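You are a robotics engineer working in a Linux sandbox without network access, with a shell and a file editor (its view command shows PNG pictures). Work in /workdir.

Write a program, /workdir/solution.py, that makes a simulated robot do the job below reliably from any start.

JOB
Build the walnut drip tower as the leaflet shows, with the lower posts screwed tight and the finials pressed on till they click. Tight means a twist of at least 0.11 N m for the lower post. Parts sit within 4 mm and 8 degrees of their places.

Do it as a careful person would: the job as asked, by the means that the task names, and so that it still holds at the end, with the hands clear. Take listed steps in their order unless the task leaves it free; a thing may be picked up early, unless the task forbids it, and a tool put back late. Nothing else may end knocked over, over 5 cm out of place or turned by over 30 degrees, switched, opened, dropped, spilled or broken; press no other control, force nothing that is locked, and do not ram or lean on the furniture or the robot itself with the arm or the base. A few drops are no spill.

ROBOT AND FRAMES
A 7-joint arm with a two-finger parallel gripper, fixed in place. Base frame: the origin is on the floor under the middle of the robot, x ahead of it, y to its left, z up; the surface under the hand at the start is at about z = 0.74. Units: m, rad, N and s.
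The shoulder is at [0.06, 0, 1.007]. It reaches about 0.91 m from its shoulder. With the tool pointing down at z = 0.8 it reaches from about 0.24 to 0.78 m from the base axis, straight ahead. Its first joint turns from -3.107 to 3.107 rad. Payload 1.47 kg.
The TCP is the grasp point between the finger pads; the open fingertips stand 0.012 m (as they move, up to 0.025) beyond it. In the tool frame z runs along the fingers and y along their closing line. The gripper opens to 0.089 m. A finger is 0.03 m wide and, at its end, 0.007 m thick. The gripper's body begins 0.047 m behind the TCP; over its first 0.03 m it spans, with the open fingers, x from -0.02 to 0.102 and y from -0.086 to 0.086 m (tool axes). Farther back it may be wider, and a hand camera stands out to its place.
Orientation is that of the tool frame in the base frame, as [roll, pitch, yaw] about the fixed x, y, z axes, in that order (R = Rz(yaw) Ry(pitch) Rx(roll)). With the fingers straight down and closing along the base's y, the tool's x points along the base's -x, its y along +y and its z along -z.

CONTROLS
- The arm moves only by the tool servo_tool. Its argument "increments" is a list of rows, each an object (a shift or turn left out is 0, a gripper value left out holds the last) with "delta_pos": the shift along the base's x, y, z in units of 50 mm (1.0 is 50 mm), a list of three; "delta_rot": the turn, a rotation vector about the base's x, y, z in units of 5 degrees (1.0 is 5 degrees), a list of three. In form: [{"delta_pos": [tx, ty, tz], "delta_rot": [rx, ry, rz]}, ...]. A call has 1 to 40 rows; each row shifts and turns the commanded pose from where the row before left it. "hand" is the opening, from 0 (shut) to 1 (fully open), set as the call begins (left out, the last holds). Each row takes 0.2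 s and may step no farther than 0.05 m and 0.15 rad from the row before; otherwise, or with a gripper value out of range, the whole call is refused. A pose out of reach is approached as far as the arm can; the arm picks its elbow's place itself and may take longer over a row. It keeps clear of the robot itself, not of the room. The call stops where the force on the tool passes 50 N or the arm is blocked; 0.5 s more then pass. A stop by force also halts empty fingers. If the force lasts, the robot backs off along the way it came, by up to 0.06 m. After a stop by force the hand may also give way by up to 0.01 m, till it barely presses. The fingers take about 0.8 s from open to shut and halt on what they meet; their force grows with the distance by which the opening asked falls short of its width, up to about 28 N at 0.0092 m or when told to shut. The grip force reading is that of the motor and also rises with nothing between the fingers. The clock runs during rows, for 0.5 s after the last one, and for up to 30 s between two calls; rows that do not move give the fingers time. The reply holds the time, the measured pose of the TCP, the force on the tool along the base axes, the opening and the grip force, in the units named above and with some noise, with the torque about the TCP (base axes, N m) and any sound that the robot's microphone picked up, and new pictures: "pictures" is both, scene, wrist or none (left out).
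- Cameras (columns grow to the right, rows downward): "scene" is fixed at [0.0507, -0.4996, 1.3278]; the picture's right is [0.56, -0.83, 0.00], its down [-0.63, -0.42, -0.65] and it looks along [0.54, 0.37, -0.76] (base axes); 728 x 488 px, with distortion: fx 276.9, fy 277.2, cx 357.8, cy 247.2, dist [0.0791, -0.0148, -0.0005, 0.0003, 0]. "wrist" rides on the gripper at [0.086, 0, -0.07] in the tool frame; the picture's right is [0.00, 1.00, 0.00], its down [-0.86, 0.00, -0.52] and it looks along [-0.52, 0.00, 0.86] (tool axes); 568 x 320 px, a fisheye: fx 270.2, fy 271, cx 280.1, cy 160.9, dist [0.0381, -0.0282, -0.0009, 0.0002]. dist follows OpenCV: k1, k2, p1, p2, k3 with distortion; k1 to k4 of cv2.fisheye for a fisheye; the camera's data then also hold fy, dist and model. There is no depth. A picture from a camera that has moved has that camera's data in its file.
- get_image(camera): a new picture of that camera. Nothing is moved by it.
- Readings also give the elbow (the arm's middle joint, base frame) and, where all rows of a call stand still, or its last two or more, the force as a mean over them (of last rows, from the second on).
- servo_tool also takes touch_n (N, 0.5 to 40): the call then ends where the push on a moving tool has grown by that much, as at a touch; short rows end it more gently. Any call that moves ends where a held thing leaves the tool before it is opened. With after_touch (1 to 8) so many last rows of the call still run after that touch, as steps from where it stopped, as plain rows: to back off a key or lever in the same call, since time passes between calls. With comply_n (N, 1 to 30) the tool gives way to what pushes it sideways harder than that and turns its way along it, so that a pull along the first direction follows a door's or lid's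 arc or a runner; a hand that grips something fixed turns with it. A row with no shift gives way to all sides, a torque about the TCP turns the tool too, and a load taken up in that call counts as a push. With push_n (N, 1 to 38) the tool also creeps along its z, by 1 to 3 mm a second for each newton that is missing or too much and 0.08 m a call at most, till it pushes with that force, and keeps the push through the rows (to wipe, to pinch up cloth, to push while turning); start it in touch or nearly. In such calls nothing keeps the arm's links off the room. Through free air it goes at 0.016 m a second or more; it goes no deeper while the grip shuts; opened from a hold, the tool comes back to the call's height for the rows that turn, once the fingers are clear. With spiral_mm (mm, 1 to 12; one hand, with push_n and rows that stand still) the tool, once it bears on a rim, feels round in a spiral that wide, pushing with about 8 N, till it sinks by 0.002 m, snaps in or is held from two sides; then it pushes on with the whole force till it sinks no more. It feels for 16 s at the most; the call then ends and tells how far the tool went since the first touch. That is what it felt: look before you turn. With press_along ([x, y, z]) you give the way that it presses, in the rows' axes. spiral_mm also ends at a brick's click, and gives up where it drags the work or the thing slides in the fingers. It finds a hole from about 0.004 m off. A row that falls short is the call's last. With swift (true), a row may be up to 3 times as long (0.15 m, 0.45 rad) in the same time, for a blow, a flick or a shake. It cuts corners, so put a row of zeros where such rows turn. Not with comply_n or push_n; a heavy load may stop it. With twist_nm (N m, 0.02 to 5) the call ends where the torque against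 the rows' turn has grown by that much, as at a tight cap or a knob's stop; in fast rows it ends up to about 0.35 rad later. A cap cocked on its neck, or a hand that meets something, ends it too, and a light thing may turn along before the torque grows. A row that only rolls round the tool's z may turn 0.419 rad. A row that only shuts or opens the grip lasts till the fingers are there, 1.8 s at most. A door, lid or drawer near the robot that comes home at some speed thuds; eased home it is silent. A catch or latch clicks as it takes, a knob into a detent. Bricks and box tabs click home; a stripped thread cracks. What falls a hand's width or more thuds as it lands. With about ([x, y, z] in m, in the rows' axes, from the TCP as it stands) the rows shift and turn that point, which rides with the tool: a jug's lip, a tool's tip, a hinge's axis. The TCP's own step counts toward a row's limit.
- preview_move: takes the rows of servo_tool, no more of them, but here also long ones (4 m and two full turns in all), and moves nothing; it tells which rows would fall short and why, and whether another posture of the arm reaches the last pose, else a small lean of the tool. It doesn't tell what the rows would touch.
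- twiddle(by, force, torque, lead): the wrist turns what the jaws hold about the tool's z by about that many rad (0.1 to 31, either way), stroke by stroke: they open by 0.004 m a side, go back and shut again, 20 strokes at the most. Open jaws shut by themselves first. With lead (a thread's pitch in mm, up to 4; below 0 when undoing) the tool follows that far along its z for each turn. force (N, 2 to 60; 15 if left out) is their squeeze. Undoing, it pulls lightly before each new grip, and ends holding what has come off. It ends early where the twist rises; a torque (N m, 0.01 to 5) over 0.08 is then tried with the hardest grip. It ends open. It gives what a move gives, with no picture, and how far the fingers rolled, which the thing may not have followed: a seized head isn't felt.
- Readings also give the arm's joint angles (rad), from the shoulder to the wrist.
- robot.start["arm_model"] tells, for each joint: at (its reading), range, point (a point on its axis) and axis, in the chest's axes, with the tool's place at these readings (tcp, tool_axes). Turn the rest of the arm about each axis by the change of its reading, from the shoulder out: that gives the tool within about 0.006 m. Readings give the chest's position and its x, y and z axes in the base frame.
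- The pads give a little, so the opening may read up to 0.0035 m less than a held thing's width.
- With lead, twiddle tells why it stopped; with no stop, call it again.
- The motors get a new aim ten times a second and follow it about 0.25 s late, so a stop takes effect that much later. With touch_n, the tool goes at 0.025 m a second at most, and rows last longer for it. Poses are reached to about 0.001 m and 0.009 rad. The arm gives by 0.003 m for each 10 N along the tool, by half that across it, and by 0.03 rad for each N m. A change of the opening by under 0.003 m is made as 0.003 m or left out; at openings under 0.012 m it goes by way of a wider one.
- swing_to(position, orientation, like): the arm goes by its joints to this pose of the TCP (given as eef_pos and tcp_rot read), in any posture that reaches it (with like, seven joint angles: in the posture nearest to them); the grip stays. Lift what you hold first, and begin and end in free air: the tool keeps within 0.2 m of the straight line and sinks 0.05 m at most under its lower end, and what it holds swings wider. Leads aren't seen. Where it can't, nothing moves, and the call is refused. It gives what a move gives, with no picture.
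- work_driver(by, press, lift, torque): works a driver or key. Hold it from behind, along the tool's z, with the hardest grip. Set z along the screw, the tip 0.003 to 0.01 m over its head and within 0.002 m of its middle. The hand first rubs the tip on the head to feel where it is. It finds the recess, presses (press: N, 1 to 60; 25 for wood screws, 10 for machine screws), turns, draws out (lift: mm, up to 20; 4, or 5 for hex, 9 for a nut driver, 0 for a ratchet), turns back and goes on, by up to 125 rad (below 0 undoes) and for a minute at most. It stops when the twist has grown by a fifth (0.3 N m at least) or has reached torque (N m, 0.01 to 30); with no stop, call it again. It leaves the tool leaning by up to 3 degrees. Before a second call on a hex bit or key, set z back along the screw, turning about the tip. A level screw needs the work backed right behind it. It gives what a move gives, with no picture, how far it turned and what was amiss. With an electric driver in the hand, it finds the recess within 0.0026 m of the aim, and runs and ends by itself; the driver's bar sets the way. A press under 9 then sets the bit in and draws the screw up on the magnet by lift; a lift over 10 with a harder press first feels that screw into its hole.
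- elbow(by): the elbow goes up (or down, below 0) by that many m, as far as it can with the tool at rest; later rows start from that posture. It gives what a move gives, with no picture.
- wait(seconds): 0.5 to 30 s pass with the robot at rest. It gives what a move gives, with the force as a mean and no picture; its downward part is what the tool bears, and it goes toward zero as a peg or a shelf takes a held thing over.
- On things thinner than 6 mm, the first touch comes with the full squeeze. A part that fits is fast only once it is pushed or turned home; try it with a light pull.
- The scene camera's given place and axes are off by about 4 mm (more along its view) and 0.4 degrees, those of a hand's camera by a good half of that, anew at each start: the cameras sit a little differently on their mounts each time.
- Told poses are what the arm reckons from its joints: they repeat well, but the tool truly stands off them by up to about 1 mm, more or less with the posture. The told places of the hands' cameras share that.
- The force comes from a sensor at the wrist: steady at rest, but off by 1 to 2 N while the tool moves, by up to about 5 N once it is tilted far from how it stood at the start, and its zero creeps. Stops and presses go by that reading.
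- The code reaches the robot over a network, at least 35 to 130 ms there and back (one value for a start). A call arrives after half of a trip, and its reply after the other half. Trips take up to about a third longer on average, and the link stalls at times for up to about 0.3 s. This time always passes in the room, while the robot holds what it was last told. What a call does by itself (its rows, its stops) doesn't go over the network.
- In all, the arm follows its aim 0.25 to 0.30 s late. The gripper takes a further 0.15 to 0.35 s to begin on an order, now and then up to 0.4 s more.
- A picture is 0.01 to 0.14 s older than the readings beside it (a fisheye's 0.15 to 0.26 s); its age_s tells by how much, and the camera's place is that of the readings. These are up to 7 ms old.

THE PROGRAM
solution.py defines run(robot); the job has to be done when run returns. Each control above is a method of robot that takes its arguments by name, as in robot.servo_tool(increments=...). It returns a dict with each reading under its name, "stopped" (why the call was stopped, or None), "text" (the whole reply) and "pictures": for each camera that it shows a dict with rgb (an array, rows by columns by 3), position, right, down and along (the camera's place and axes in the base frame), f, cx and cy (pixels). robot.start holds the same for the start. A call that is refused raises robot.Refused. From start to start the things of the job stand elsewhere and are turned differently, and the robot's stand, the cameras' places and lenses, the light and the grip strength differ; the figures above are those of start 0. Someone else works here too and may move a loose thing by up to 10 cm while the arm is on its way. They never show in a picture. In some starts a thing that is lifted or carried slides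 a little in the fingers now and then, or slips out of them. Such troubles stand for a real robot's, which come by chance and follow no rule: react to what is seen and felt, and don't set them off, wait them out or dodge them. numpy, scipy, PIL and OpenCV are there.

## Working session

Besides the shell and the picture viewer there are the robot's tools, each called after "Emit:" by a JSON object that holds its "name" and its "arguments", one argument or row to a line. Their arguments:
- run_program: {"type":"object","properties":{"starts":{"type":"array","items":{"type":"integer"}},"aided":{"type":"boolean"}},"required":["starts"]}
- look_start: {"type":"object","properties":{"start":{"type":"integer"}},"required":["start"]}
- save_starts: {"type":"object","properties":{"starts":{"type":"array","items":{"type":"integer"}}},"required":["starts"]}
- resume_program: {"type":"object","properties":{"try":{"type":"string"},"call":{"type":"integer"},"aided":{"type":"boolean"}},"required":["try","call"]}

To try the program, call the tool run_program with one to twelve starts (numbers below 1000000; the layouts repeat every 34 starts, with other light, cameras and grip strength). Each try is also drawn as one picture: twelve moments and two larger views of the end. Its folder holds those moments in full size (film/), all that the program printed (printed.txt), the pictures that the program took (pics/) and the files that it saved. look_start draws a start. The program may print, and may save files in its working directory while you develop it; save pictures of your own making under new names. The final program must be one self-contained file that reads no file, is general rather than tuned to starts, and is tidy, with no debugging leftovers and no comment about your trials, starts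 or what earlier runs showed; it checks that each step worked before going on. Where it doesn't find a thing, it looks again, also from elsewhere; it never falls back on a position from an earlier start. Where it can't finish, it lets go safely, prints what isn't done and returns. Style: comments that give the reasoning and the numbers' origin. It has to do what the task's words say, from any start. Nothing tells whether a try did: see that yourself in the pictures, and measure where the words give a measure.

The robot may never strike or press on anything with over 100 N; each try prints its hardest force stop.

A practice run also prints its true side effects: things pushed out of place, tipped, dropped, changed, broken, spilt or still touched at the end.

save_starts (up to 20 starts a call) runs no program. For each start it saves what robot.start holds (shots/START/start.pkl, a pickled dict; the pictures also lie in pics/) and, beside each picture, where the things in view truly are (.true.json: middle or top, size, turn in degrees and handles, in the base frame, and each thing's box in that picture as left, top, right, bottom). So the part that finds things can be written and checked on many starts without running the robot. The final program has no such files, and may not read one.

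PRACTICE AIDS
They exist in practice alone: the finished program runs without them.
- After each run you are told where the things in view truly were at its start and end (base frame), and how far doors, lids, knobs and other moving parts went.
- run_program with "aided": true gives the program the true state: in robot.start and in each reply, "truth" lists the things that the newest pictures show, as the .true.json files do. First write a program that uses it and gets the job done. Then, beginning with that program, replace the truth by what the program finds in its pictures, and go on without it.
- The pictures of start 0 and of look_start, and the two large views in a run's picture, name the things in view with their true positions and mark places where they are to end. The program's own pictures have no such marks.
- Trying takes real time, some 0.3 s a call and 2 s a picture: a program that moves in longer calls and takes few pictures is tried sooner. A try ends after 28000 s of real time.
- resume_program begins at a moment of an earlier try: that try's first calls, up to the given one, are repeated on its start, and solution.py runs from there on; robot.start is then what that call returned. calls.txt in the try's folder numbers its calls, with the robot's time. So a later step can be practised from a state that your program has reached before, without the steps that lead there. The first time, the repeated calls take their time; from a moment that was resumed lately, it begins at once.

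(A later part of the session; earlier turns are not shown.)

```bash
cd /workdir && cat src/60_plan* && sed -n 1,260p src/70_job*
```

```text
# --------------------------------------------------------- choosing a grasp

# Where a part is pinched, in mm: the width there, the height of that place, and
# how far the fingertips may reach past it (the deepest hold first).
# The rubber ring would squash across, so it is taken by its wall, off its axis:
# the edges of the 30 mm finger inside meet the bore 11 mm from the middle.
Band = namedtuple("Band", "width height depths asides off", defaults=[(0, 5, -5, 9, -9), 0])
BANDS = {LOWER_POST: [Band(20, 120, (20, 14))], UPPER_POST: [Band(20, 126, (20, 14))],
         CARAFE: [Band(49.5, 97, (16, 11))], COVER: [Band(54, 14, (10, 6))],
         SHELF: [Band(58, 8, (10, 6))], RING: [Band(15.7, 14, (4, 3), (0,), 19.1)],
         BREW_GLASS: [Band(56, 86, (16, 10))], FILTER: [Band(12, 56, (10, 7))],
         DISH: [Band(59, 15, (11, 7))],
         FINIAL: [Band(21, 11, (9, 6)), Band(21, 14, (6, 4, 2.5), (0, 6, -6, 9, -9, -11, -13))],
         VALVE: [Band(48, 46, (9, 4)), Band(35, 33, (5, 3))],
         WATER_GLASS: [Band(59, 88, (16, 10))], LID: [Band(18, 26, (11, 7))]}

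# hand: the hand's pose in the part's frame. back: how far it draws back to be clear of the part.
Grasp = namedtuple("Grasp", "hand width opening back balls cost")
Plan = namedtuple("Plan", "thing grasp pick cost")


def padded_balls(width):
    """The hand with a margin of 4 mm on all but the fingers, whose place is known best."""
    balls = hand_balls(width)
    balls[balls[:, 3] > 0.01, 3] += 4 * MM
    return balls


def grasps(shape, leans):
    """The ways to hold a part, the best first: upright, deep, and in the middle of the pads."""
    options = []
    for order, band in enumerate(BANDS[shape]):
        width = band.width * MM
        for lean, depth, aside, play, along in product(leans, band.depths, band.asides, (12, 6),
                                                       (0,) if shape.round else (0, -30)):
            # Off the middle of the pads, the fingers keep away from a wall, or their lower corner from the floor.
            pinch = np.array([aside * MM, 0, tip_depth(width) - depth * MM])
            hand = hand_pose([along * MM, band.off * MM, band.height * MM], 0, lean)
            hand = hand.shifted(-hand.R @ pinch)
            cost = (abs(lean) / (25 * DEG) + 0.3 * band.depths.index(depth) + abs(aside / 12) ** 2 + 0.3 * (play < 12)
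                    + order + abs(along) / 60)
            options.append((cost, hand, width, width + play * MM))
    for cost, hand, width, opening in sorted(options, key=lambda option: option[0]):
        balls = hand_balls(width + 2 * MM)
        if (shape.distance(hand.apply(balls[:, :3])) - balls[:, 3]).min() > 0:
            back = tip_depth(opening) - hand.local(shape.skin)[:, 2].min() + 0.018
            yield Grasp(hand, width, opening, back, np.vstack([padded_balls(width), padded_balls(opening)]), cost)


def spins(shape, pose):
    """The poses that are one and the same for this part, and in which the fingers close about on the level."""
    if not shape.round:
        return [pose, pose @ Pose([0, 0, 0], turn(UP * np.pi))]
    if np.sin(pose.tilt) < 0.15:
        return [pose @ Pose([0, 0, 0], turn(UP * yaw)) for yaw in np.arange(0, 6.2, 7.5 * DEG)]
    R = turn(UP * bearing(pose.axis)) @ turn([0, pose.tilt, 0])
    return [Pose(pose.p, R @ turn(UP * (side + roll) * DEG)) for side in (0, 180) for roll in (0, -22, 22)]


def best_hold(room, poses, grasp, lift, ignore):
    """Of a part's poses, the one that suits the hand best, as (cost, pose); None if none does."""
    hands = [pose @ grasp.hand for pose in poses]
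    arm = postures(hands)
    costs = (0.12 * abs(arm.angles[:, 6]) + 0.1 * abs(arm.angles[:, 4]) + np.maximum(0, 1 - arm.spare / 0.02)
             + [4 * abs(hand.R[2, 1]) for hand in hands])
    usable = [k for k in np.argsort(costs) if arm.spare[k] > 0.003 and hands[k].axis[2] < 0.05]
    if not usable:
        return None
    best = None
    for k in np.array(usable)[room.gaps([hands[k] for k in usable], grasp.balls, ignore) > 0.8 * MM]:
        if best and costs[k] >= best[0]:
            break
        # A little higher the floor no longer counts, and what is left is the room at the sides.
        ways = [hands[k].raised(h) for h in np.linspace(0.008, lift, int(lift / 0.012) + 2)]
        ways += [backed(hands[k], d) for d in np.linspace(0.012, grasp.back, int(grasp.back / 0.012) + 1)]
        gap = room.gap(ways, grasp.balls, ignore)
        cost = costs[k] + 2 * max(0, 1 - gap / (8 * MM))
        if gap > 0.8 * MM and (not best or cost < best[0]):
            best = cost, poses[k]
    return best


def skin_balls(thing):
    skin = thing.pose.apply(thing.shape.skin)
    return np.c_[skin, np.zeros(len(skin))]


def plan_move(room, thing, lift, places, hover, leans):
    """One grasp that serves both for taking a thing and for setting it in one of the places; or None."""
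    best, dead_ends = Plan(None, None, None, np.inf), 0
    for grasp in grasps(thing.shape, leans):
        if grasp.cost + 0.3 >= best.cost or dead_ends > 5:
            break
        pick = best_hold(room, spins(thing.shape, thing.pose), grasp, lift, [thing])
        place = pick and best_hold(room, places, grasp, hover, [thing])
        if place and grasp.cost + pick[0] + place[0] < best.cost:
            laden = np.vstack([padded_balls(grasp.width), skin_balls(Thing(thing.shape, grasp.hand.inverse()))])
            if room.route(pick[1].raised(lift) @ grasp.hand, place[1].raised(hover) @ grasp.hand, laden, [thing]):
                best = Plan(thing, grasp, pick[1], grasp.cost + pick[0] + place[0])
            else:
                dead_ends += 1
    return best if best.thing else None


def respun(shape, pose, like):
    """The same pose of a part, spun about its axis to be as near as possible to another."""
    if shape.round:
        return Pose(pose.p, turn(cross(like.axis, pose.axis) / np.sinc(angle_between(like.axis, pose.axis) / np.pi)) @ like.R)
    return max(spins(shape, pose), key=lambda spun: spun.R[:, 0] @ like.R[:, 0])


# ------------------------------------------------------------------ the job

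# The leaflet's steps, in mm. side: which post the part sits on. seat: the height
# of its foot over the table. entry: how much higher it stands when it rests on
# the rim of its mate. hover: from how much higher it can come in sideways.
# mate: the part that centres it, as an index into the tower (0 is the base).
Step = namedtuple("Step", "shape side seat entry hover mate")
STEPS = [Step(LOWER_POST, -1, 18, 10, 25, 0), Step(LOWER_POST, 1, 18, 10, 25, 0),
         Step(CARAFE, 0, 18, 2.5, 25, 0), Step(COVER, 0, 110, 8, 24, 3),
         Step(SHELF, 0, 140, 35, 48, 0), Step(RING, 0, 142, 8, 26, 5),
         Step(BREW_GLASS, 0, 134, 13, 36, 6), Step(FILTER, 0, 162, 66, 80, 7),
         Step(DISH, 0, 222, 6, 22, 7),
         Step(UPPER_POST, -1, 150, 25, 38, 1), Step(UPPER_POST, 1, 150, 25, 38, 2),
         Step(SHELF, 0, 278, 20, 33, 0),
         Step(FINIAL, -1, 288, 10, 24, 10), Step(FINIAL, 1, 288, 10, 24, 11),
         Step(RING, 0, 280, 8, 26, 12), Step(VALVE, 0, 256, 14, 52, 15),
         Step(WATER_GLASS, 0, 288, 15, 28, 16), Step(LID, 0, 378, 6, 20, 17)]

# The parts that are easiest to tell come first, and then rule out their places for the others.
LISTING = [[SHELF], [RING], [LID], [COVER], [DISH], [FILTER], [LOWER_POST], [UPPER_POST], [VALVE], [FINIAL],
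           [CARAFE, WATER_GLASS, BREW_GLASS]]
HOLDER_OF = dict(zip((BREW_GLASS, VALVE, WATER_GLASS), HOLDERS))
# The tilts, in degrees, at which a part that has fallen over comes to rest.
RESTING_TILTS = {LOWER_POST: (90,), UPPER_POST: (90,), CARAFE: (90, 120, 180), COVER: (15, 180), SHELF: (),
                 RING: (15, 180), BREW_GLASS: (46, 62, 77, 90, 180), FILTER: (108,), DISH: (15, 180),
                 FINIAL: (90, 180), VALVE: (62, 77, 90, 180), WATER_GLASS: (46, 62, 77, 90, 180), LID: (15, 145)}
SMALL_LEANS = np.array([0, 8, -8, 16, -16, 24, -24, 32, 38, 44, 50]) * DEG
ALL_LEANS = np.arange(-160, 161, 10) * DEG
UPRIGHT_POST = Thing(LOWER_POST, next(grasps(LOWER_POST, [0])).hand.inverse())     # as the hand holds it for screwing


def leans_for(thing):
    return ALL_LEANS[abs(ALL_LEANS) < 1.3] if thing.pose.tilt > 8 * DEG else SMALL_LEANS


def least_rating(shape):
    """Below this a fit is taken for chance; glass shows weakly at best."""
    return 0.15 if shape.colour == "glass" else 0.25


def overlap(a, b):
    """Whether two things would have to pass through each other."""
    return (np.linalg.norm(a.middle - b.middle) < min(a.shape.radius, b.shape.radius, 0.03)
            or min(a.distance(b.pose.apply(b.shape.core)).min(), b.distance(a.pose.apply(a.shape.core)).min()) < -3 * MM)


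def camera_pose(eye, yaw, slant=0.0):
    """The hand's pose that has its camera at eye, looking down, or back toward the hand by slant."""
    pose = hand_pose([0, 0, 0], yaw, LENS_TILT - slant)
    return pose.shifted(eye - pose.apply(LENS.p))


class Builder:
    def __init__(self, robot):
        self.robot, self.arm, self.room, self.camera = robot, Arm(robot), Room(), Camera()
        self.held = None            # the part in the hand, with its pose in the tool frame as last seen
        self.grasp = None           # how it was taken, or how it has sat since it last slid
        self.table, self.trays, self.bins, self.holders = None, [], [], []
        self.random = np.random.default_rng(0)

    # ---- moving and looking

    def balls(self, width=None):
        balls = [padded_balls(w) for w in (self.arm.width, width) if w is not None]
        return np.vstack(balls + ([skin_balls(self.held)] if self.held else []))

    def view(self):
        return View(self.camera, self.arm.reply["pictures"]["wrist"], self.arm.pose, self.arm.width)

    def move(self, poses, **options):
        """Follow poses, watching the part in the hand. True if nothing stopped the arm."""
        through = self.arm.follow(poses, **options)
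        if self.held and not through:
            # Fingers that have lost their part need a moment to shut.
            self.arm.read(self.robot.wait(seconds=0.5))
        if self.held and self.arm.width < self.grasp.width - 4 * MM:
            lost, self.held = self.carried(), None
            raise Lost(f"the {lost.shape.name} has slipped out of the fingers", lost)
        return through

    def feel(self, goal, force=5, step=0.003):
        """Go straight and slowly toward a pose, until something is touched. True if nothing was."""
        return self.move(line(self.arm.aim, goal, step), touch_n=force)

    def go(self, goal, width=None):
        """Go to a pose by a free way, and take a picture there."""
        legs = self.room.route(self.arm.aim, goal, self.balls(width))
        if not legs:
            raise Trouble("there is no free way for the arm")
        poses = [pose for leg in legs for pose in arc(*leg, 0.035 if self.held else 0.045)]
        if not self.move(poses, rest=3, width=width, look=True):
            raise Trouble("the arm was stopped on its way")
        view = self.view()
        self.arm.lift_elbow()
        return view

    def free(self, hand, width=None, gap=0.012):
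        return postures([hand]).spare[0] > 0.006 and self.room.gap([hand], self.balls(width)) > gap

    def side_view(self, hand, width=None):
        """A picture from beside a pose of the hand, to go with one from that pose; none if there is no room."""
        options = [backed(hand, back).shifted(hand.R[:, 1] * side) for side in (0.07, -0.07) for back in (0.02, 0.06)]
        options = [pose for pose in options if self.free(pose, width, 0.018)]
        options.sort(key=lambda pose: np.linalg.norm(pose.p - self.arm.pose.p))
        return [self.go(pose, width) for pose in options[:1]]

    def others(self, *things):
        return [thing for thing in self.room.things if thing not in things]

    def floor(self, spot):
        """The height of the table or the tray at a place."""
        return TABLE + TRAY.FLOOR * any(TRAY.beyond(tray.pose.local(spot)) < 0 for tray in self.trays)

    # ---- taking stock

    def survey(self, offset=0.0):
        """Pictures of the whole table from above, along a zigzag of places round the robot."""
        stations = []
        for k, angle in enumerate((np.arange(-65, 86, 15) + offset) * DEG):
            radius = (0.60, 0.33)[k % 2]
            options = [camera_pose(SHOULDER * [1, 1, 0] + heading(angle) * radius + UP * z, angle)
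                       for z in (1.15, 1.22, 1.30)]
            stations += [pose for pose in options if self.free(pose, 0.0, 0.04)][:1]
        if outward(self.arm.pose.p) > 10 * DEG:
            stations.reverse()
        return [self.go(pose, 0.0) for pose in stations]

    def take_stock(self):
        # Until the table has been seen, the hand keeps above the tallest parts, the posts.
        overhead = Thing(Board("scene camera", (120, 120, 200), [], None),
                         Pose(self.robot.start["pictures"]["scene"]["position"]).raised(-0.05))
        self.room.fixtures = [overhead, Thing(Board("unseen", (1600, 2000, 190), [], None), Pose([1.0, 0, TABLE]))]
        self.arm.shift(UP * max(0.0, 1.10 - self.arm.pose.p[2]), 0.045, width=0.0)
        self.arm.unwind(from_polar([outward(self.arm.pose.p), 0.36, 1.12, 0, 0.2, 0]))
        views = self.survey()
        pixels = np.vstack([view.rgb[view.clear > 0][::20] for view in views])
        green = (pixels[:, 1] > 1.08 * pixels[:, 0]) & (pixels[:, 1] > 1.05 * pixels[:, 2]) & (pixels[:, 1] > 60)
        self.camera.gain = TABLE_GREEN / np.median(pixels[green], 0)
        chart = Chart(views)
        self.table = chart.table_top()
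        self.trays = chart.trays(self.table)
        found = self.candidates(BASE, views, chart, [0])
        if not found:
            raise Trouble("the base is nowhere to be seen")
        base = found[0]
        # Behind the table stands a higher bench with the leaflet, so the hand keeps this side of the far edge.
        far = self.table.pose.R[:, 0] * np.sign(self.table.pose.R[:, 0] @ self.table.pose.p)
        bench = Thing(Board("bench", (400, 3000, 650), [], None), self.table.pose.shifted(far * (self.table.shape.half[0] + 0.21)))
        self.bins = chart.clutter(self.table, self.trays + [base])
        self.room.fixtures = [overhead, bench] + self.trays + self.bins
        self.room.tower = [base]
        self.calibrate(views)
        for tray in self.trays:
            self.refit_tray(tray, views, 0.005, (6, 4, 3, 2, 1.5))
        for shapes in LISTING:
            self.list_parts(shapes, views, chart)
        if any(self.missing(step.shape) for step in STEPS):
            # A part that isn't on the chart could be knocked over, so it is looked for before anything else is done.
            views = self.survey(offset=7)
            chart = Chart(views)
            for shapes in LISTING:
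                self.list_parts(shapes, views, chart)
        for shape in HOLDERS:
            self.holders += self.candidates(shape, views, chart, [0], 0.35)[:1]
        rests = {LOWER_POST: COLLAR, UPPER_POST: COLLAR, SHELF: RIBS}
        self.room.fixtures += self.holders + [
            Thing(rests[thing.shape], Pose([*thing.middle[:2], self.floor(thing.middle)], turn(UP * thing.pose.yaw)))
            for thing in self.room.loose if thing.shape in rests]

    def refit_tray(self, tray, views, spread, reaches):
        tray.pose = fit([tray], views, [spread, spread, 0, 0, 0, 4 * spread], self.others(tray), reaches)[0][0].pose

    def calibrate(self, views):
        """Find how the camera sits on its mount, from pictures of the base all round."""
        base = self.room.tower[0]
        views = best_views(views, base.middle, 4)
        for yaw, z in ((-2.0, 1.0), (-1.4, 0.935), (0.2, 0.935), (2.0, 0.935)):
            hand = hand_pose([*base.pose.p[:2], z], outward(base.pose.p) + yaw)
            views += [self.go(pose, 0.0) for pose in [hand] if self.free(pose)]
        base = Thing(BASE, Pose([*base.pose.p[:2], TABLE], turn(UP * base.pose.yaw)))
        self.room.tower, _ = fit([base], views, [0.005, 0.005, 0.0003, 0, 0, 0.05], mount=[0.003] * 3 + [0.005] * 3,
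                                 reaches=(8, 6, 4, 3, 2, 1.5, 1.2, 1.2))

    def candidates(self, shape, views, chart, tilts, least=None, near=None):
        """Things of a shape that the pictures show and that are not known yet, the surest first."""
        def possible(thing):
            return (self.table.distance(thing.middle) < -5 * MM and not any(overlap(thing, old) for old in known)
                    and not any(box.distance(thing.middle * [1, 1, 0] + UP * (TABLE + 0.05)) < -0.03 for box in self.bins))

        known = self.room.loose + self.room.tower
        # The shelves lie 7 mm above their tray, and a part that was dropped may lie on the base or a shelf.
        spots = [np.r_[spot[:2], self.floor(spot) + 0.005 * (shape is SHELF)] for spot in chart.spots(shape.colour, self.table)]
        spots += [board.pose.apply([x, y, board.shape.height]) for board in self.room.tower if not board.shape.round
                  for x in TILE * np.arange(-1.5, 2) for y in (-TILE, 0, TILE) if abs(y) < board.shape.half[1]]
        spots = [spot for spot in spots if near is None or np.linalg.norm((spot - near)[:2]) < 0.15]
        found = []
        for thing in search(shape, views, spots, tilts, known + self.trays, possible, 24 if tilts[0] else 10):
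            if thing.rating > (least or least_rating(shape)) and not any(overlap(thing, old) for old in found):
                found.append(thing)
        return found

    def missing(self, shape):
        return sum(step.shape is shape for step in STEPS) - sum(thing.shape is shape for thing in self.room.things)

    def list_parts(self, shapes, views, chart, near=None):
        """Add the parts of some shapes that are still unaccounted for: standing, or failing that tipped over."""
        for doubtful in (False, True):
            found = []
            for shape in shapes:
                if self.missing(shape) > 0:
                    # Parts mostly stand, so such a fit counts for more; a first round takes only those that are sure.
                    least = least_rating(shape) * (1 if doubtful else 1.4)
                    found += [(thing.rating * 1.25, thing) for thing in self.candidates(shape, views, chart, [0], least, near)]
                    if doubtful and RESTING_TILTS[shape]:
                        tilts = np.array(RESTING_TILTS[shape]) * DEG
                        found += [(thing.rating, thing) for thing in self.candidates(shape, views, chart, tilts, least, near)]
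            for _, thing in sorted(found, key=lambda pair: -pair[0]):
                if self.missing(thing.shape) > 0 and not any(overlap(thing, old) for old in self.room.loose):
                    self.room.loose.append(thing)

    def look_round(self, point):
        """Pictures of a place from above it, to the left, nearer the robot and to the right."""
        views, toward = [], outward(point)
        for side in (-1.9, np.pi, 1.9):
            options = [camera_pose(point * [1, 1, 0] + heading(toward + side) * 0.09 + UP * z, toward, slant)
                       for z in (1.04, 1.12, 1.2, 1.28, 1.36) for slant in (0, -0.3) if z > point[2] + 0.15]
            views += [self.go(pose, 0.0) for pose in [pose for pose in options if self.free(pose, 0.0, 0.03)][:1]]
        return views

    def hunt(self, shape, near):
        """Look for a part that isn't where it was: in its seat, round that place, and then all over the table."""
        views, step = self.look_round(near), self.step
        if views and step.shape is shape:
            seated = self.remeasure(Thing(shape, self.seat(step)), views)
            if seated and seated.rating > 1.4 * least_rating(shape):
                self.room.loose.append(seated)
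        if views:
            self.list_parts([shape], views, Chart(views), near)
        if self.missing(shape) > 0:
            views = self.survey(offset=self.random.uniform(0, 15))
            self.list_parts([shape], views, Chart(views))

    # ---- taking a part

    def remeasure(self, thing, views):
        """A known thing as new pictures show it, or None if it is no longer there."""
        others = self.others(thing)
        near = OFFSETS[np.linalg.norm(OFFSETS, axis=1) < 0.007] / 2
        guess = Thing(thing.shape, thing.pose.shifted(near[match(thing, views, near).argmax()]))
        lean = 0.02 if np.sin(thing.pose.tilt) < 0.1 else 0.1
        (guess,), _ = fit([guess], views, [0.003, 0.003, 0.002, lean, lean, lean], others, (6, 4))
        guess = settle(guess, views, others, 0.002, lean)
        return guess if guess.rating > least_rating(thing.shape) else None

    def grounded(self, thing, views):
        """A thing that stands on the table or a tray is known better by that than by the pictures."""
        floor = self.floor(thing.middle)
        if thing.pose.tilt > 3 * DEG or abs(thing.pose.p[2] - floor) > 4 * MM:
```

```bash
cd /workdir && sed -n 261,700p src/70_job*
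```

```text
            return thing
        upright = Thing(thing.shape, Pose([*thing.middle[:2], floor], turn(UP * thing.pose.yaw)))
        return fit([upright], views, [0.002, 0.002, 0.0003, 0.004, 0.004, 0.02], self.others(thing))[0][0]

    def over_base(self, thing):
        skin = self.room.tower[0].pose.local(thing.pose.apply(thing.shape.skin))
        return (abs(skin[:, :2]) < BASE.half[:2]).all(1).any()

    def lift_for(self, thing):
        """How far a thing has to rise to be clear of its holder or seat, and of low neighbours."""
        hovers = [step.hover * MM for step in STEPS if step.shape is thing.shape and self.over_base(thing)]
        return max(hovers + [0.055 if thing.shape is VALVE else 0.035])

    def grip(self, plan):
        """Look at a loose thing from close by, and close the fingers on it."""
        thing, grasp, shape = plan.thing, plan.grasp, plan.thing.shape
        approach = backed(plan.pick @ grasp.hand, grasp.back)
        views = self.side_view(approach, grasp.opening) + [self.go(approach, grasp.opening)]
        seen = self.remeasure(thing, views)
        self.room.loose.remove(thing)
        if not seen or not self.remeasure(seen, views[-1:]):
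            raise Lost(f"the {shape.name} isn't where it was", thing)
        seen = self.grounded(seen, views)
        for tray in self.trays:
            if abs(TRAY.beyond(tray.pose.local(seen.middle))) < shape.radius + 0.025:
                self.refit_tray(tray, views, 0.001, (3, 2, 1.5))
        hand = respun(shape, seen.pose, plan.pick) @ grasp.hand
        if self.room.gap([hand], grasp.balls) < -0.5 * MM:
            self.room.loose.append(seen)
            raise Trouble(f"the {shape.name} needs another grasp")
        self.arm.straight(backed(hand, grasp.back - 0.005), rest=1)
        if self.feel(backed(hand, 0.006), 6, 0.005):
            self.feel(hand, 6)
        if np.linalg.norm(self.arm.pose.p - hand.p) < 3 * MM:
            self.arm.grip(0.0)
        self.grasp = grasp
        if abs(self.arm.width - grasp.width) > 3 * MM:
            self.let_go()
            raise Lost(f"the fingers have missed the {shape.name}", seen)
        # The pads centre and straighten the part along their closing line.
        self.held = Thing(shape, grasp.hand.inverse().shifted((hand.p - self.arm.pose.p) @ hand.R * [1, 0, 1]))
        self.grasp = grasp._replace(hand=self.held.pose.inverse())

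    def take(self, plan):
        self.grip(plan)
        self.check_hold(self.rise(self.lift_for(plan.thing)))

    def rise(self, height):
        """Go straight up, and take a picture there."""
        if not self.move(line(self.arm.aim, self.arm.aim.raised(height), 0.012), rest=3, look=True):
            raise Trouble("the arm was stopped as it rose")
        return self.view()

    def carried(self):
        return Thing(self.held.shape, self.arm.pose @ self.held.pose)

    def check_hold(self, view):
        """Measure how the part sits in the fingers. True if it has slid."""
        pose, slid, self.support = measure_hold(view, Thing(self.held.shape, self.grasp.hand.inverse()))
        self.held = Thing(self.held.shape, pose)
        if slid:
            self.grasp = self.grasp._replace(hand=pose.inverse())
        return slid

    def let_go(self):
        """Open the fingers and draw the hand back, with a picture from there."""
        self.held = None
        self.arm.grip(self.grasp.opening)
        self.arm.straight(backed(self.arm.aim, self.grasp.back), 0.015, rest=3, look=True)
        return self.view()

    # ---- setting a part down

    def carry(self, places, hover, grasp):
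        """Carry the held part to just over the place that suits the hand best; returns the picture from there."""
        for _ in range(3):
            best = best_hold(self.room, places, self.grasp, hover, []) or best_hold(self.room, places, grasp, hover, [])
            if not best:
                break
            view = self.go(best[1].raised(hover) @ self.held.pose.inverse())
            # After a small slide, lining up will do.
            self.check_hold(view)
            if angle_between(self.carried().pose.axis, best[1].axis) < 4 * DEG:
                return best[1], view
        raise Trouble(f"the {self.held.shape.name} sits too askew in the fingers")

    def insert(self, seat, entry, slack, push, tries):
        """Lower the held part onto its seat; where it lands on the rim, try again a little to each side.

        It is seated once it stands less than slack too high. Returns whether it is.
        """
        over = respun(self.held.shape, seat, self.carried().pose).raised(entry + 2.5 * MM) @ self.held.pose.inverse()
        # The readings of these short steps steady the aim.
        if not all(self.feel(over.raised(height), step=0.005) for height in (0.006, 0.004, 0.002, 0)):
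            return False
        around = [heading(a + r) * r * MM for r in (0.9, 1.8, 2.7) for a in np.arange(0, 6.2, 1.05 / r ** 0.5)]
        for aside in around[:tries]:
            self.feel(self.arm.aim.raised(-entry - 4.5 * MM), push)
            if self.carried().pose.p[2] < seat.p[2] + slack:
                return True
            self.move(line(self.arm.aim, self.arm.aim.raised(max(over.p[2] - self.arm.aim.p[2], 0)), 0.004), rest=1)
            if not self.feel(over.shifted(aside)):
                break
        return False

    def set_in(self, locate, entry, slack, push, hover, view):
        """Insert the held part where locate finds its seat in a picture; if it won't go, look again and try longer."""
        for tries in (1, 7, 24):
            seat = locate(view)
            if self.insert(seat, entry, slack, push, tries):
                return
            view = self.rise(max(seat.p[2] + hover - self.carried().pose.p[2], 0.012))
            self.check_hold(view)
        raise Trouble(f"the {self.held.shape.name} doesn't go into its place")

    def clearance(self, spots, ignore):
        """How far spots are from the nearest thing, and from the nearest thing or rim of a tray."""
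        low = spots * [1, 1, 0] + UP * (TABLE + 0.015)
        room = np.min([other.distance(low) for other in self.others(ignore, *self.trays)], 0)
        return room, np.min([abs(TRAY.beyond(tray.pose.local(low))) for tray in self.trays] + [room], 0)

    def free_spots(self, ignore=None):
        """A few places well within reach that have the most room round them; a tray's rim stops what rolls."""
        grid = product(*(np.arange(0.06 - half, half - 0.06, 0.015) for half in self.table.shape.half[:2]), [0])
        spots = np.array([[*point[:2], self.floor(point)] for point in self.table.pose.apply(list(grid))])
        room, rims = self.clearance(spots, ignore)
        merit = (np.minimum(room, 0.1) - 2 * np.maximum(0.06 - rims, 0) + 0.02 * (spots[:, 2] > TABLE)
                 - 0.2 * abs(np.linalg.norm((spots - SHOULDER)[:, :2], axis=1) - 0.5))
        chosen = []
        for spot in spots[np.argsort(-merit)]:
            if len(chosen) < 3 and all(np.linalg.norm(spot - old) > 0.08 for old in chosen):
                chosen.append(spot)
        return chosen

    def rests(self, shape, ignore=None):
        """Sets of poses in which a part may be left on a free spot: standing if it can stand, else lying."""
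        spots = self.free_spots(ignore)
        for tilt in np.array({VALVE: (61, 80, 95, 105), BREW_GLASS: (90,)}.get(shape, (0, 90))) * DEG:
            yaws = np.arange(0, 6.2, 30 * DEG) if tilt or not shape.round else [0]
            yield [pose for spot in spots for yaw in yaws for pose in spins(shape, resting(shape, tilt, yaw, spot).pose)]

    def set_down(self, places):
        """Leave the held part at one of some free places, and see how it has settled."""
        shape = self.held.shape
        place, _ = self.carry(places, 0.025, self.grasp)
        self.feel(self.arm.aim.raised(-0.035), 4)
        self.let_go()
        self.room.loose.append(Thing(shape, place))
        if place.tilt > 8 * DEG:
            self.rise(0.04)
            raise Lost(f"the {shape.name} was laid down to be taken anew", self.room.loose.pop())

    def put_aside(self, thing):
        """Move a part to a free spot, if it can be reached."""
        for places in self.rests(thing.shape, thing):
            plan = plan_move(self.room, thing, self.lift_for(thing), places, 0.025, ALL_LEANS)
            if plan:
                self.take(plan)
                self.set_down(places)
                return True
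        return False

    def nudge(self, thing):
        """With the shut fingertips, push a part that is hemmed in 3 cm toward open room, if that can be done."""
        def room_after(shift):
            return self.clearance(skin + shift, thing)[1].min()

        skin, balls = thing.pose.apply(thing.shape.skin), padded_balls(0)
        ways = [way for way in map(heading, np.arange(0, 6.2, 15 * DEG))
                if min(room_after(way * 0.01), room_after(way * 0.02)) > room_after(0) - MM < room_after(way * 0.03) - 5 * MM]
        # A little chance in the choice keeps a push that has failed from being tried over and over.
        ways.sort(key=lambda way: self.random.uniform(0, 0.008) - room_after(way * 0.03))
        heights = [height for height in (0.003, 0.013) if self.floor(thing.middle) + height + 4 * MM < skin[:, 2].max()]
        for way, aside, height, lean, spin in product(ways, (0, 0.008, -0.008, 0.016, -0.016), heights,
                                                      (0, 0.25, 0.5), (90, -90, 0, 180)):
            tip = np.r_[thing.middle[:2], self.floor(thing.middle) + height + 0.015 * np.sin(lean)] + cross(way, UP) * aside
            hand = backed(hand_pose(tip, bearing(way) + spin * DEG, lean), tip_depth(0))
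            while (thing.distance(hand.apply(balls[:, :3])) - balls[:, 3]).min() < 2 * MM:
                hand = hand.shifted(-way * 2 * MM)
            end = hand.shifted(way * 0.032)
            if (self.room.gap(line(hand.raised(0.06), hand, 0.004), balls) > MM
                    and self.room.gap(line(hand, end, 0.004) + line(end, end.raised(0.06), 0.01), balls, [thing]) > MM):
                self.go(hand.raised(0.06), 0.0)
                if self.feel(hand):
                    self.feel(end)
                self.rise(0.06)
                return

    def put_in_holder(self, thing):
        """Stand a glass or the valve in its holder, if that can be done with one grasp."""
        shape = thing.shape
        holder = next((holder for holder in self.holders if holder.shape is HOLDER_OF.get(shape)), None)
        if not holder:
            return False
        holder = Thing(holder.shape, Pose([*holder.middle[:2], self.floor(holder.middle)]))
        places, hover = spins(shape, holder.pose), holder.shape.height + 0.014
        plan = plan_move(self.room, thing, self.lift_for(thing), places, hover, ALL_LEANS)
        if not plan:
            return False

        def locate(view):
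            return fit([holder], [view], [0.002, 0.002, 0, 0, 0, 0], [self.carried()], (6, 4, 3, 2))[0][0].pose

        self.take(plan)
        self.set_in(locate, 0.013, 0.005, 5, hover, self.carry(places, hover, plan.grasp)[1])
        self.room.loose.append(self.carried())
        self.let_go()
        return True

    def free_hand(self):
        """Get rid of the held part without harm: on a free spot, or at worst gently right where the hand is."""
        shape = self.held.shape
        for places in self.rests(shape):
            if self.held and best_hold(self.room, places, self.grasp, 0.025, []):
                self.set_down(places)
        if self.held:
            self.feel(self.arm.aim.raised(TABLE - self.arm.aim.p[2]), 4, 0.005)
            left = self.carried()
            self.let_go()
            raise Lost(f"the {shape.name} was left where it was", left)

    # ---- building

    @property
    def step(self):
        return STEPS[len(self.room.tower) - 1]

    def seat(self, step):
        """Where a step's part belongs, going by how its mate really stands."""
        base, mate = self.room.tower[0], self.room.tower[step.mate]
        pose = base.pose @ Pose([step.side * POST_X, 0, step.seat * MM])
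        if step.mate:
            pose.p[:2] = mate.pose.apply(UP * mate.shape.height)[:2]
        elif step.shape is SHELF:
            left, right = [t.pose.apply(UP * t.shape.height) for t in self.room.tower
                           if t.shape in (LOWER_POST, UPPER_POST)][-2:]
            pose = Pose([*(left + right)[:2] / 2, pose.p[2]], turn(UP * bearing(right - left)))
        return pose

    def refit_tower(self, views):
        """Bring the tower in line with pictures. Near parts count most, as they show largest."""
        others = self.room.loose + ([self.carried()] if self.held else [])
        solid = [thing for thing in self.room.tower if thing.shape.colour != "glass"]
        moved, support = fit(solid, views, [0.002, 0.002, 0, 0, 0, 0.02], others, (6, 4, 3, 2, 1.5))
        motion = moved[0].pose @ solid[0].pose.inverse()
        self.room.tower = [Thing(thing.shape, motion @ thing.pose) for thing in self.room.tower]
        return support

    def screw_down(self):
        """Turn a lower post until its twist rises to 0.15 N m, a third more than is asked."""
        post = self.carried()
        if self.held.pose.tilt < np.pi - 2 * DEG or np.linalg.norm(self.held.middle - UPRIGHT_POST.middle) > 4 * MM:
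            # The wrist turns about the tool's axis, so a leaning or slipped hold has to be changed first.
            self.let_go()
            self.room.loose.append(post)
            plan = plan_move(self.room, post, 0.01, spins(LOWER_POST, post.pose), 0.01, [0])
            if not plan:
                raise Trouble("the lower post is out of reach for the upright hand")
            self.grip(plan)
        for _ in range(4):
            self.arm.read(self.robot.twiddle(by=30, force=20, torque=0.15, lead=1.0))
            if "torque asked" in self.arm.reply["text"]:
                return
        self.room.loose.append(post)
        self.let_go()
        raise Trouble("the lower post doesn't tighten")

    def press_home(self, finial):
        """Press a finial on with the shut fingertips, as the pads would slide on it. True if it has clicked."""
        for lean in SMALL_LEANS:
            press = hand_pose(UP * FINIAL.height, 0, lean)
            press = Grasp(backed(press, tip_depth(0)), 0, 0, 0.02, padded_balls(0), 0)
            best = best_hold(self.room, spins(FINIAL, finial.pose), press, 0.02, [finial])
            if best:
                break
        else:
            raise Trouble("the finial is out of reach for pressing")
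        over = best[1].raised(0.02) @ press.hand
        self.go(over, 0.0)
        # A push fit takes 35 N at most, and the arm gives by 3 mm for each 10 N.
        for force in (25, 38, 40):
            if "snap" not in self.arm.heard:
                self.feel(over.raised(-0.035), force, 0.002)
                self.arm.straight(over, 0.01)
        return "snap" in self.arm.heard

    def inspect(self, step, views):
        """See that the part just set stands in its place, and add it to the tower."""
        def in_place(thing):
            return thing and np.linalg.norm(thing.middle - expected.middle) < 3 * MM and thing.pose.tilt < 5 * DEG

        shape, known = step.shape, list(self.room.loose)
        self.room.tower.append(Thing(shape, self.seat(step)))
        try:
            views += self.side_view(self.arm.pose)
            self.refit_tower(views)
            if not in_place(self.remeasure(expected := self.room.tower[-1], views)):
                views = self.look_round(expected.middle) or views
        finally:
            expected = self.room.tower.pop()
        seen = self.remeasure(expected, views)
        if seen and not in_place(seen):
            self.room.loose.append(seen)
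            raise Trouble(f"the {shape.name} sits askew")
        if not seen:
            # It was felt to go in, so it counts as in place unless it turns up elsewhere.
            self.hunt(shape, expected.middle)
            if any(thing not in known and not overlap(thing, expected) for thing in self.room.loose):
                raise Trouble(f"the {shape.name} has fallen off")
            self.room.loose = known
        # The seat leaves the part a millimetre of play, and the carafe's ring a little more.
        play = (2 if shape is CARAFE else 0.7) * MM
        placed, _ = fit([expected], views, [play, play, 0.0003, 0.008, 0.008, 0.01], self.others(), (5, 4, 3, 2, 1.5))
        self.room.tower += placed

    def in_turn(self):
        """The loose parts in the order of their use: of two alike, one on the base or else the farther goes first."""
        return sorted(self.room.loose, key=lambda thing: -np.linalg.norm((thing.middle - SHOULDER)[:2]) - self.over_base(thing))

    def mount(self, step):
        """Fetch a step's part and set it in its place, or at least bring it where that can be done."""
        def locate(view):
            self.refit_tower([view])
            return self.seat(step)

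        shape, hover = step.shape, step.hover * MM
        parts = [thing for thing in self.in_turn() if thing.shape is shape]
        if not parts:
            raise Lost(f"no {shape.name} is to be seen", Thing(shape, self.seat(step)))
        places = spins(shape, self.seat(step))
        for thing in parts[:1] if self.over_base(parts[0]) else parts:
            if thing.pose.tilt > 8 * DEG and self.put_in_holder(thing):
                return
            plan = plan_move(self.room, thing, self.lift_for(thing), places, hover, leans_for(thing))
            if plan:
                break
        else:
            if any(self.put_aside(thing) for thing in parts):
                return
            self.nudge(parts[0])
            self.room.loose.remove(parts[0])
            raise Lost(f"the {shape.name} can't be grasped where it is", parts[0])
        self.take(plan)
        self.arm.heard = ""
        # A lower post or a finial stands 3 mm high until it is screwed or pressed home.
        slack, push = (6.5, 8) if shape in (LOWER_POST, FINIAL) else (np.clip(0.6 * step.entry, 3, 5), 5)
        self.set_in(locate, step.entry * MM, slack * MM, push, hover, self.carry(places, hover, plan.grasp)[1])
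        if shape is LOWER_POST:
            self.screw_down()
        placed = self.carried()
        view = self.let_go()
        if shape is FINIAL:
            self.room.loose.append(placed)
            clicked = self.press_home(placed)
            self.room.loose.remove(placed)
            if not clicked:
                raise Lost("the finial doesn't click", placed)
            view = self.rise(0.01)
        self.inspect(step, [view])

    def shut_in(self):
        """The parts from which the tower will keep the arm by the time they are needed."""
        parts, base, later = self.in_turn(), self.room.tower[0], Room()
        later.fixtures, later.tower = self.room.fixtures, list(self.room.tower)
        for step in STEPS[len(self.room.tower) - 1:]:
            for thing in [thing for thing in parts if thing.shape is step.shape][:1]:
                parts.remove(thing)
                if step is not self.step and not any(
                        best_hold(later, spins(thing.shape, thing.pose), grasp, self.lift_for(thing), [])
                        for grasp in grasps(thing.shape, leans_for(thing))):
                    yield thing
            later.tower.append(Thing(step.shape, base.pose @ Pose([step.side * POST_X, 0, step.seat * MM])))

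    def clear_way(self):
        """Move one part that lies on the base or would get shut in, if there is one. True if one was moved."""
        on_base = [thing for thing in self.room.loose if thing.shape is not self.step.shape and self.over_base(thing)]
        return any(self.put_in_holder(thing) or self.put_aside(thing) for thing in on_base + list(self.shut_in()))

    def build(self):
        self.take_stock()
        setbacks, lost = 0, None
        while len(self.room.tower) <= len(STEPS):
            done = len(self.room.tower)
            try:
                if self.held:
                    self.free_hand()
                elif lost:
                    thing, lost = lost, None
                    self.hunt(thing.shape, thing.middle)
                elif not self.clear_way():
                    self.mount(self.step)
            except Trouble as trouble:
                print(f"Step {done}: {trouble}.")
                lost = getattr(trouble, "thing", lost)
            setbacks = 0 if len(self.room.tower) > done else setbacks + 1
            if setbacks > 20:
                raise Trouble(f"the {self.step.shape.name} could not be set in place")

    def withdraw(self):
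        """Leave the hand empty, high up and near the robot."""
        if self.held:
            with suppress(Trouble):
                self.free_hand()
        for radius, height in product((0.3, 0.45), (1.25, 1.32)):
            with suppress(Trouble):
                self.go(from_polar([outward(self.arm.pose.p), radius, height, 0, 0, 0]))
                return


class Lost(Trouble):
    """A part is not where it was thought to be."""

    def __init__(self, message, thing):
        super().__init__(message)
        self.thing = thing


def run(robot):
    builder = Builder(robot)
    try:
        builder.build()
    except (Trouble, robot.Refused) as trouble:
        left = STEPS[max(len(builder.room.tower) - 1, 0):]
        print(f"Giving up: {trouble}. Not in place:", ", ".join(step.shape.name for step in left))
    with suppress(robot.Refused):
        builder.withdraw()
```

```bash
cd /workdir && cat dev_hooks.py mk.py ed.py t_plan.py; cat ov.py | head -120
```

```text
# ======== development hooks (not part of the final program)
import pickle, time, sys, os, json, traceback
np.set_printoptions(precision=1, suppress=True, linewidth=200)
_SH = {s.name: s for s in sum(LISTING, [BASE, TRAY, COLLAR, RIBS])}
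def _pack(t):
    if t is None: return None
    sh = t.shape
    key = sh.name if sh.name in _SH else (('holder', HOLDERS.index(sh)) if sh in HOLDERS else (type(sh).__name__, sh.name, tuple(sh.half * 2000)))
    return key, t.pose.p.copy(), t.pose.R.copy(), getattr(t, 'rating', None)
def _unpack(k):
    if k is None: return None
    key, p, R, rating = k
    sh = _SH[key] if isinstance(key, str) else HOLDERS[key[1]] if key[0] == 'holder' else {'Tray': Tray, 'Board': Board}[key[0]](key[1], key[2], [], None)
    if type(sh) is Tray and sh is not TRAY:
        R = R @ turn(UP * np.pi / 2 * (sh.half[0] > sh.half[1])); sh = TRAY
    t = Thing(sh, Pose(p, R), rating or 0)
    return t
def _state(b):
    return dict(fix=b.camera.fix.copy(), gain=b.camera.gain, fixtures=[_pack(t) for t in b.room.fixtures], loose=[_pack(t) for t in b.room.loose],
                tower=[_pack(t) for t in b.room.tower], held=_pack(b.held), table=_pack(getattr(b, 'table', None)))
def _restore(b, s):
    b.camera.fix, b.camera.gain = s['fix'], s['gain']
    b.room.fixtures, b.room.loose, b.room.tower = ([_unpack(k) for k in s[n]] for n in ('fixtures', 'loose', 'tower'))
    b.held = _unpack(s['held'])
    b.trays = [t for t in b.room.fixtures if isinstance(t.shape, Tray)]
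    b.holders = [t for t in b.room.fixtures if t.shape in HOLDERS]
    b.table = _unpack(s.get('table'))
    b.bins = [t for t in b.room.fixtures if t.shape.name == 'bin']
LOG, TR = [], []
def dbg(*a):
    TR.append(f"[{_R.n} {_R.t:.0f}] " + ' '.join(str(x) for x in a))
class _Rob:
    def __init__(s, r): s.r, s.n, s.t, s.start, s.Refused = r, 0, 0, r.start, r.Refused
    def __getattr__(s, k):
        def f(**kw):
            out = getattr(s.r, k)(**kw); s.n += 1; s.t = out.get('time', s.t)
            txt = out['text']
            extra = [l.split(';')[0].replace('the force on the tool changed by as much as was asked', 'touch') for l in txt.split('\n') if not l.startswith(('time', 'eef', 'tcp', 'joint', 'elbow:', 'chest', 'ft_t', 'grip', 'pict', 'truth', 'wrist_f', 'mean f', 'strokes', 'wrist', 'scene'))]
            if k == 'elbow': dbg('    elbow')
            elif extra: dbg('   ', k, round(out['eef_pos'][2] * 1000, 1), np.array(out['wrist_force']), ' / '.join(extra)[:200])
            return out
        return f
def _wrap(name, before=None, after=None):
    old = getattr(Builder, name)
    def new(self, *a, **k):
        ctx = before(self, *a, **k) if before else None
        out = old(self, *a, **k)
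        if after: after(self, out, ctx, *a, **k)
        return out
    setattr(Builder, name, new)
def _view(b, v, c):
    f = sys._getframe(2); names = []
    while f and len(names) < 4:
        if f.f_code.co_name not in ('new', 'go', '<listcomp>', 'rise', 'carry', 'build', 'run', '_run'): names.append(f.f_code.co_name)
        f = f.f_back
    LOG.append(dict(n=_R.n, tag='<'.join(names), pic={k: x for k, x in v.picture.items() if k != 'rgb'}, jpg=cv2.imencode('.png', v.picture['rgb'])[1],
                    p=v.hand.p, R=v.hand.R, w=v.width, truth=b.arm.reply.get('truth'), state=_state(b)))
_wrap('view', after=_view)
def _mount(b, step):
    dbg('==== step', len(b.room.tower), step.shape.name, 'cpu', round(time.process_time()), 'q3', b.arm.reply['joint angles'][2])
    pickle.dump(_state(b), open(f'state_{_R.n}.pkl', 'wb')); _flush()
    return len(b.room.tower)
def _truth(b, t):
    """error of a believed thing against the truth (mm), if aided"""
    key = {'lower post': 'lower post', 'upper post': 'upper post', 'carafe': 'drip carafe', 'lid': 'tower lid'}.get(t.shape.name, t.shape.name)
    c = [u for u in b.arm.reply.get('truth') or [] if key in u['name']]
    if not c: return ''
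    u = min(c, key=lambda u: np.linalg.norm(u['centre'] - t.middle)); e = (t.middle - u['centre']) * 1000
    return f"err {e} truetilt {u['tilt']}" if np.linalg.norm(e) < 40 else ''
def _mounted(b, o, c, step, *a):
    t = b.room.tower[-1]; rel = b.room.tower[0].pose.local(t.middle) * 1000 - [step.side * 72, 0, step.seat + t.shape.height * 500]
    dbg('placed', step.shape.name, rel, 'tilt', round(t.pose.tilt / DEG, 1), _truth(b, t))
_wrap('mount', _mount)
_wrap('inspect', after=_mounted)
_wrap('hunt', lambda b, s, near: dbg('hunt', s.name, near * 1000), lambda b, o, c, s, near: dbg('  found', [f"{t.middle * 1000} tilt {t.pose.tilt / DEG:.0f} r {getattr(t, 'rating', None) or 0:.2f}" for t in b.room.loose if t.shape is s]))
_wrap('grip', lambda b, plan: dbg('plan', plan.thing.shape.name, 'pick', np.array(hand_angles(plan.pick @ plan.grasp.hand)) / DEG, 'cost', round(plan.grasp.cost, 2), round(plan.cost, 2), 'at', plan.thing.middle * 1000, 'tilt', round(plan.thing.pose.tilt / DEG)))
_wrap('remeasure', after=lambda b, o, c, t, v: dbg('  remeasure', t.shape.name, len(v), o and f'{(o.middle - t.middle) * 1000} tilt {o.pose.tilt / DEG:.1f} r {o.rating:.2f} z {o.pose.p[2] * 1000:.1f}'))
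_wrap('grounded', after=lambda b, o, c, t, v: dbg('  grounded', (o.middle - t.middle) * 1000, _truth(b, o)))
_wrap('check_hold', lambda b, *a: b.grasp.hand.inverse(), lambda b, o, c, *a: dbg('  SLID' if o else '  hold', (b.held.pose.p - c.p) * 1000, turn_between(c.R, b.held.pose.R) / DEG, 'support', round(b.support, 2), 'w', b.arm.width, _truth(b, b.carried())))
_wrap('refit_tower', lambda b, v: b.room.tower[0], lambda b, o, c, v: dbg('  refit', (b.room.tower[0].pose.p - c.pose.p) * 1000, round(wrap(b.room.tower[0].pose.yaw - c.pose.yaw) / DEG, 2), 'support', o and round(o, 2), _truth(b, b.room.tower[0])))
_wrap('insert', after=lambda b, o, c, seat, *a: dbg('  inserted' if o else '  NOT IN', (b.carried().pose.p - seat.p) * 1000, b.arm.force, np.array(hand_angles(b.arm.pose)) / DEG))
def _stock(b, o, c):
    dbg('fix', b.camera.fix * 1000, 'trays', len(b.trays), 'holders', len(b.holders), 'clutter', [(t.shape.half[:2] * 2000).round().tolist() for t in b.room.fixtures if t.shape.name == 'bin'])
    dbg(' | '.join(f"{t.shape.name[:9]} {t.rating:.2f}" + (f" tilt {t.pose.tilt / DEG:.0f}" if t.pose.tilt > .06 else '') for t in b.room.loose))
_wrap('take_stock', after=_stock)
_g = Arm.grip
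def _grip(a, w, **k):
    _g(a, w, **k); dbg('    grip', round(w * 1000, 1), '->', round(a.width * 1000, 1), a.reply['grip_force'], a.force)
Arm.grip = _grip
def _flush(): open('trace.txt', 'w').write('\n'.join(TR) + '\n')
_run = run
def run(robot):
    global _R, print
    _R = _Rob(robot); _print = print
    def print(*a): _print(*a); dbg('PRINT', *a)
    if RESUME:
        _R.n = RESUME[1]
        Builder.take_stock = lambda b: _restore(b, RESUME[2])
    if STOP < 0:
        def stop(b):
            pickle.dump(_state(b), open('state_0.pkl', 'wb'))
            import resource; dbg('mem', resource.getrusage(0).ru_maxrss / 1000, 'cpu', time.process_time())
            raise KeyboardInterrupt
        Builder.clear_way = stop
    elif STOP:
        old = Builder.mount
        def mount(b, step):
            if len(b.room.tower) > STOP: raise KeyboardInterrupt
            return old(b, step)
        Builder.mount = mount
    try: _run(_R)
    except KeyboardInterrupt: pass
    except Exception: dbg(traceback.format_exc()); _print(traceback.format_exc()[-400:])
    _flush(); pickle.dump(LOG, open('log.pkl', 'wb'))
"""python3 mk.py [final] [stop=N] [resume=RUN:CALL]"""
import sys,glob,pickle,base64
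a=dict((x.split('=')+[1])[:2] for x in sys.argv[1:])
s=''.join(open(f).read() for f in sorted(glob.glob('/workdir/src/*.py')))
if 'final' not in a:
    s+=open('/workdir/dev_hooks.py').read()+f"STOP={int(a.get('stop',0))}\nRESUME=None\n"
    if 'resume' in a:
        run,call=a['resume'].split(':')
        s+=f"import base64\nRESUME=({run!r},{call},pickle.loads(base64.b64decode({base64.b64encode(open(f'/workdir/runs/{run}/state_{call}.pkl','rb').read())!r})))\n"
compile(s,'solution.py','exec'); open('/workdir/solution.py','w').write(s)
def sub(f,a,b,n=1):
    f='/workdir/'+(f if '.' in f else [x for x in __import__('glob').glob('src/*') if x.startswith('src/'+f)][0]); s=open(f).read()
    assert s.count(a)>=1,('missing',f,a[:60]); assert n==0 or s.count(a)==n,('many',f,a[:60],s.count(a))
    open(f,'w').write(s.replace(a,b))
def span(f,a,z,b):
    f='/workdir/'+(f if '.' in f else [x for x in __import__('glob').glob('src/*') if x.startswith('src/'+f)][0]); s=open(f).read()
    i=s.index(a); j=s.index(z,i+1) if z else len(s)
    open(f,'w').write(s[:i]+b+s[j:])
exec(open('/workdir/dv.py').read())
class FB(Builder):
    def __init__(s): s.room,s.camera,s.held,s.trays,s.holders=Room(),Camera(),None,[],[]
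def restore(run,call):
    b=FB(); _restore(b,pickle.load(open(f'/workdir/runs/{run}/state_{call}.pkl','rb'))); return b
exec(open('/workdir/dv.py').read())
def crop(v,p,r=60,s=5,things=(),others=()):
    uv=v.project(np.array([p]))[0]
    im=big(v,s)
    if things:
        im2=im.copy()
        pts,_=outline(list(things),v,others); dots(im2,v.project(pts),s,(0,0,255),1)
    x,y=int(uv[0]*s),int(uv[1]*s); R=r*s
    def c(im):
        im=np.pad(im,((R,R),(R,R),(0,0))); 
        return im[max(y,0):max(y,0)+2*R,max(x,0):max(x,0)+2*R]
    return c(im2) if things else c(im)
def hs(ims):
    H=max(i.shape[0] for i in ims)
    return np.hstack([np.pad(i,((0,H-i.shape[0]),(0,4),(0,0))) for i in ims])
def vs(ims):
    H=max(i.shape[1] for i in ims)
    return np.vstack([np.pad(i,((0,4),(0,H-i.shape[1]),(0,0))) for i in ims])
def plane(v,o,u,w,ur,vr,res,tick=0.005,gain=1):
    U=np.arange(ur[0],ur[1],res);W=np.arange(vr[1],vr[0],-res)
    P=np.asarray(o)+U[None,:,None]*np.asarray(u)+W[:,None,None]*np.asarray(w)
    m=v.project(P).astype(np.float32)
    im=cv2.remap(v.picture['rgb'][...,::-1].copy(),m[...,0],m[...,1],cv2.INTER_CUBIC)
    im=np.clip(im*float(gain),0,255).astype(np.uint8)
    o2=im.copy()
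    for t in np.arange(np.ceil(ur[0]/tick),ur[1]/tick):
        x=int(round((t*tick-ur[0])/res)); cv2.line(o2,(x,0),(x,im.shape[0]),(0,0,255) if t==0 else (255,255,0),1)
        if t%2==0:
            for q in (im,o2): cv2.putText(q,str(int(round(t*tick*1000))),(x+1,10),0,.35,(0,0,255))
    for t in np.arange(np.ceil(vr[0]/tick),vr[1]/tick):
        y=int(round((vr[1]-t*tick)/res)); cv2.line(o2,(0,y),(im.shape[1],y),(0,0,255) if t==0 else (255,255,0),1)
        if t%2==0:
            for q in (im,o2): cv2.putText(q,str(int(round(t*tick*1000))),(0,y-1),0,.35,(0,0,255))
    return cv2.addWeighted(im,.8,o2,.2,0)
def side(v,o,w,h0,h1,res,axis=(0,0,1),**k):
    a=np.array(axis,float); u=unit(np.cross(np.array(o)-v.lens().p,a))
    return plane(v,o,u,a,(-w,w),(h0,h1),res,**k)
def top(v,o,w,res,h=None,**k): return plane(v,o,[1,0,0],[0,1,0],(-w,w),(-(h or w),h or w),res,**k)
```

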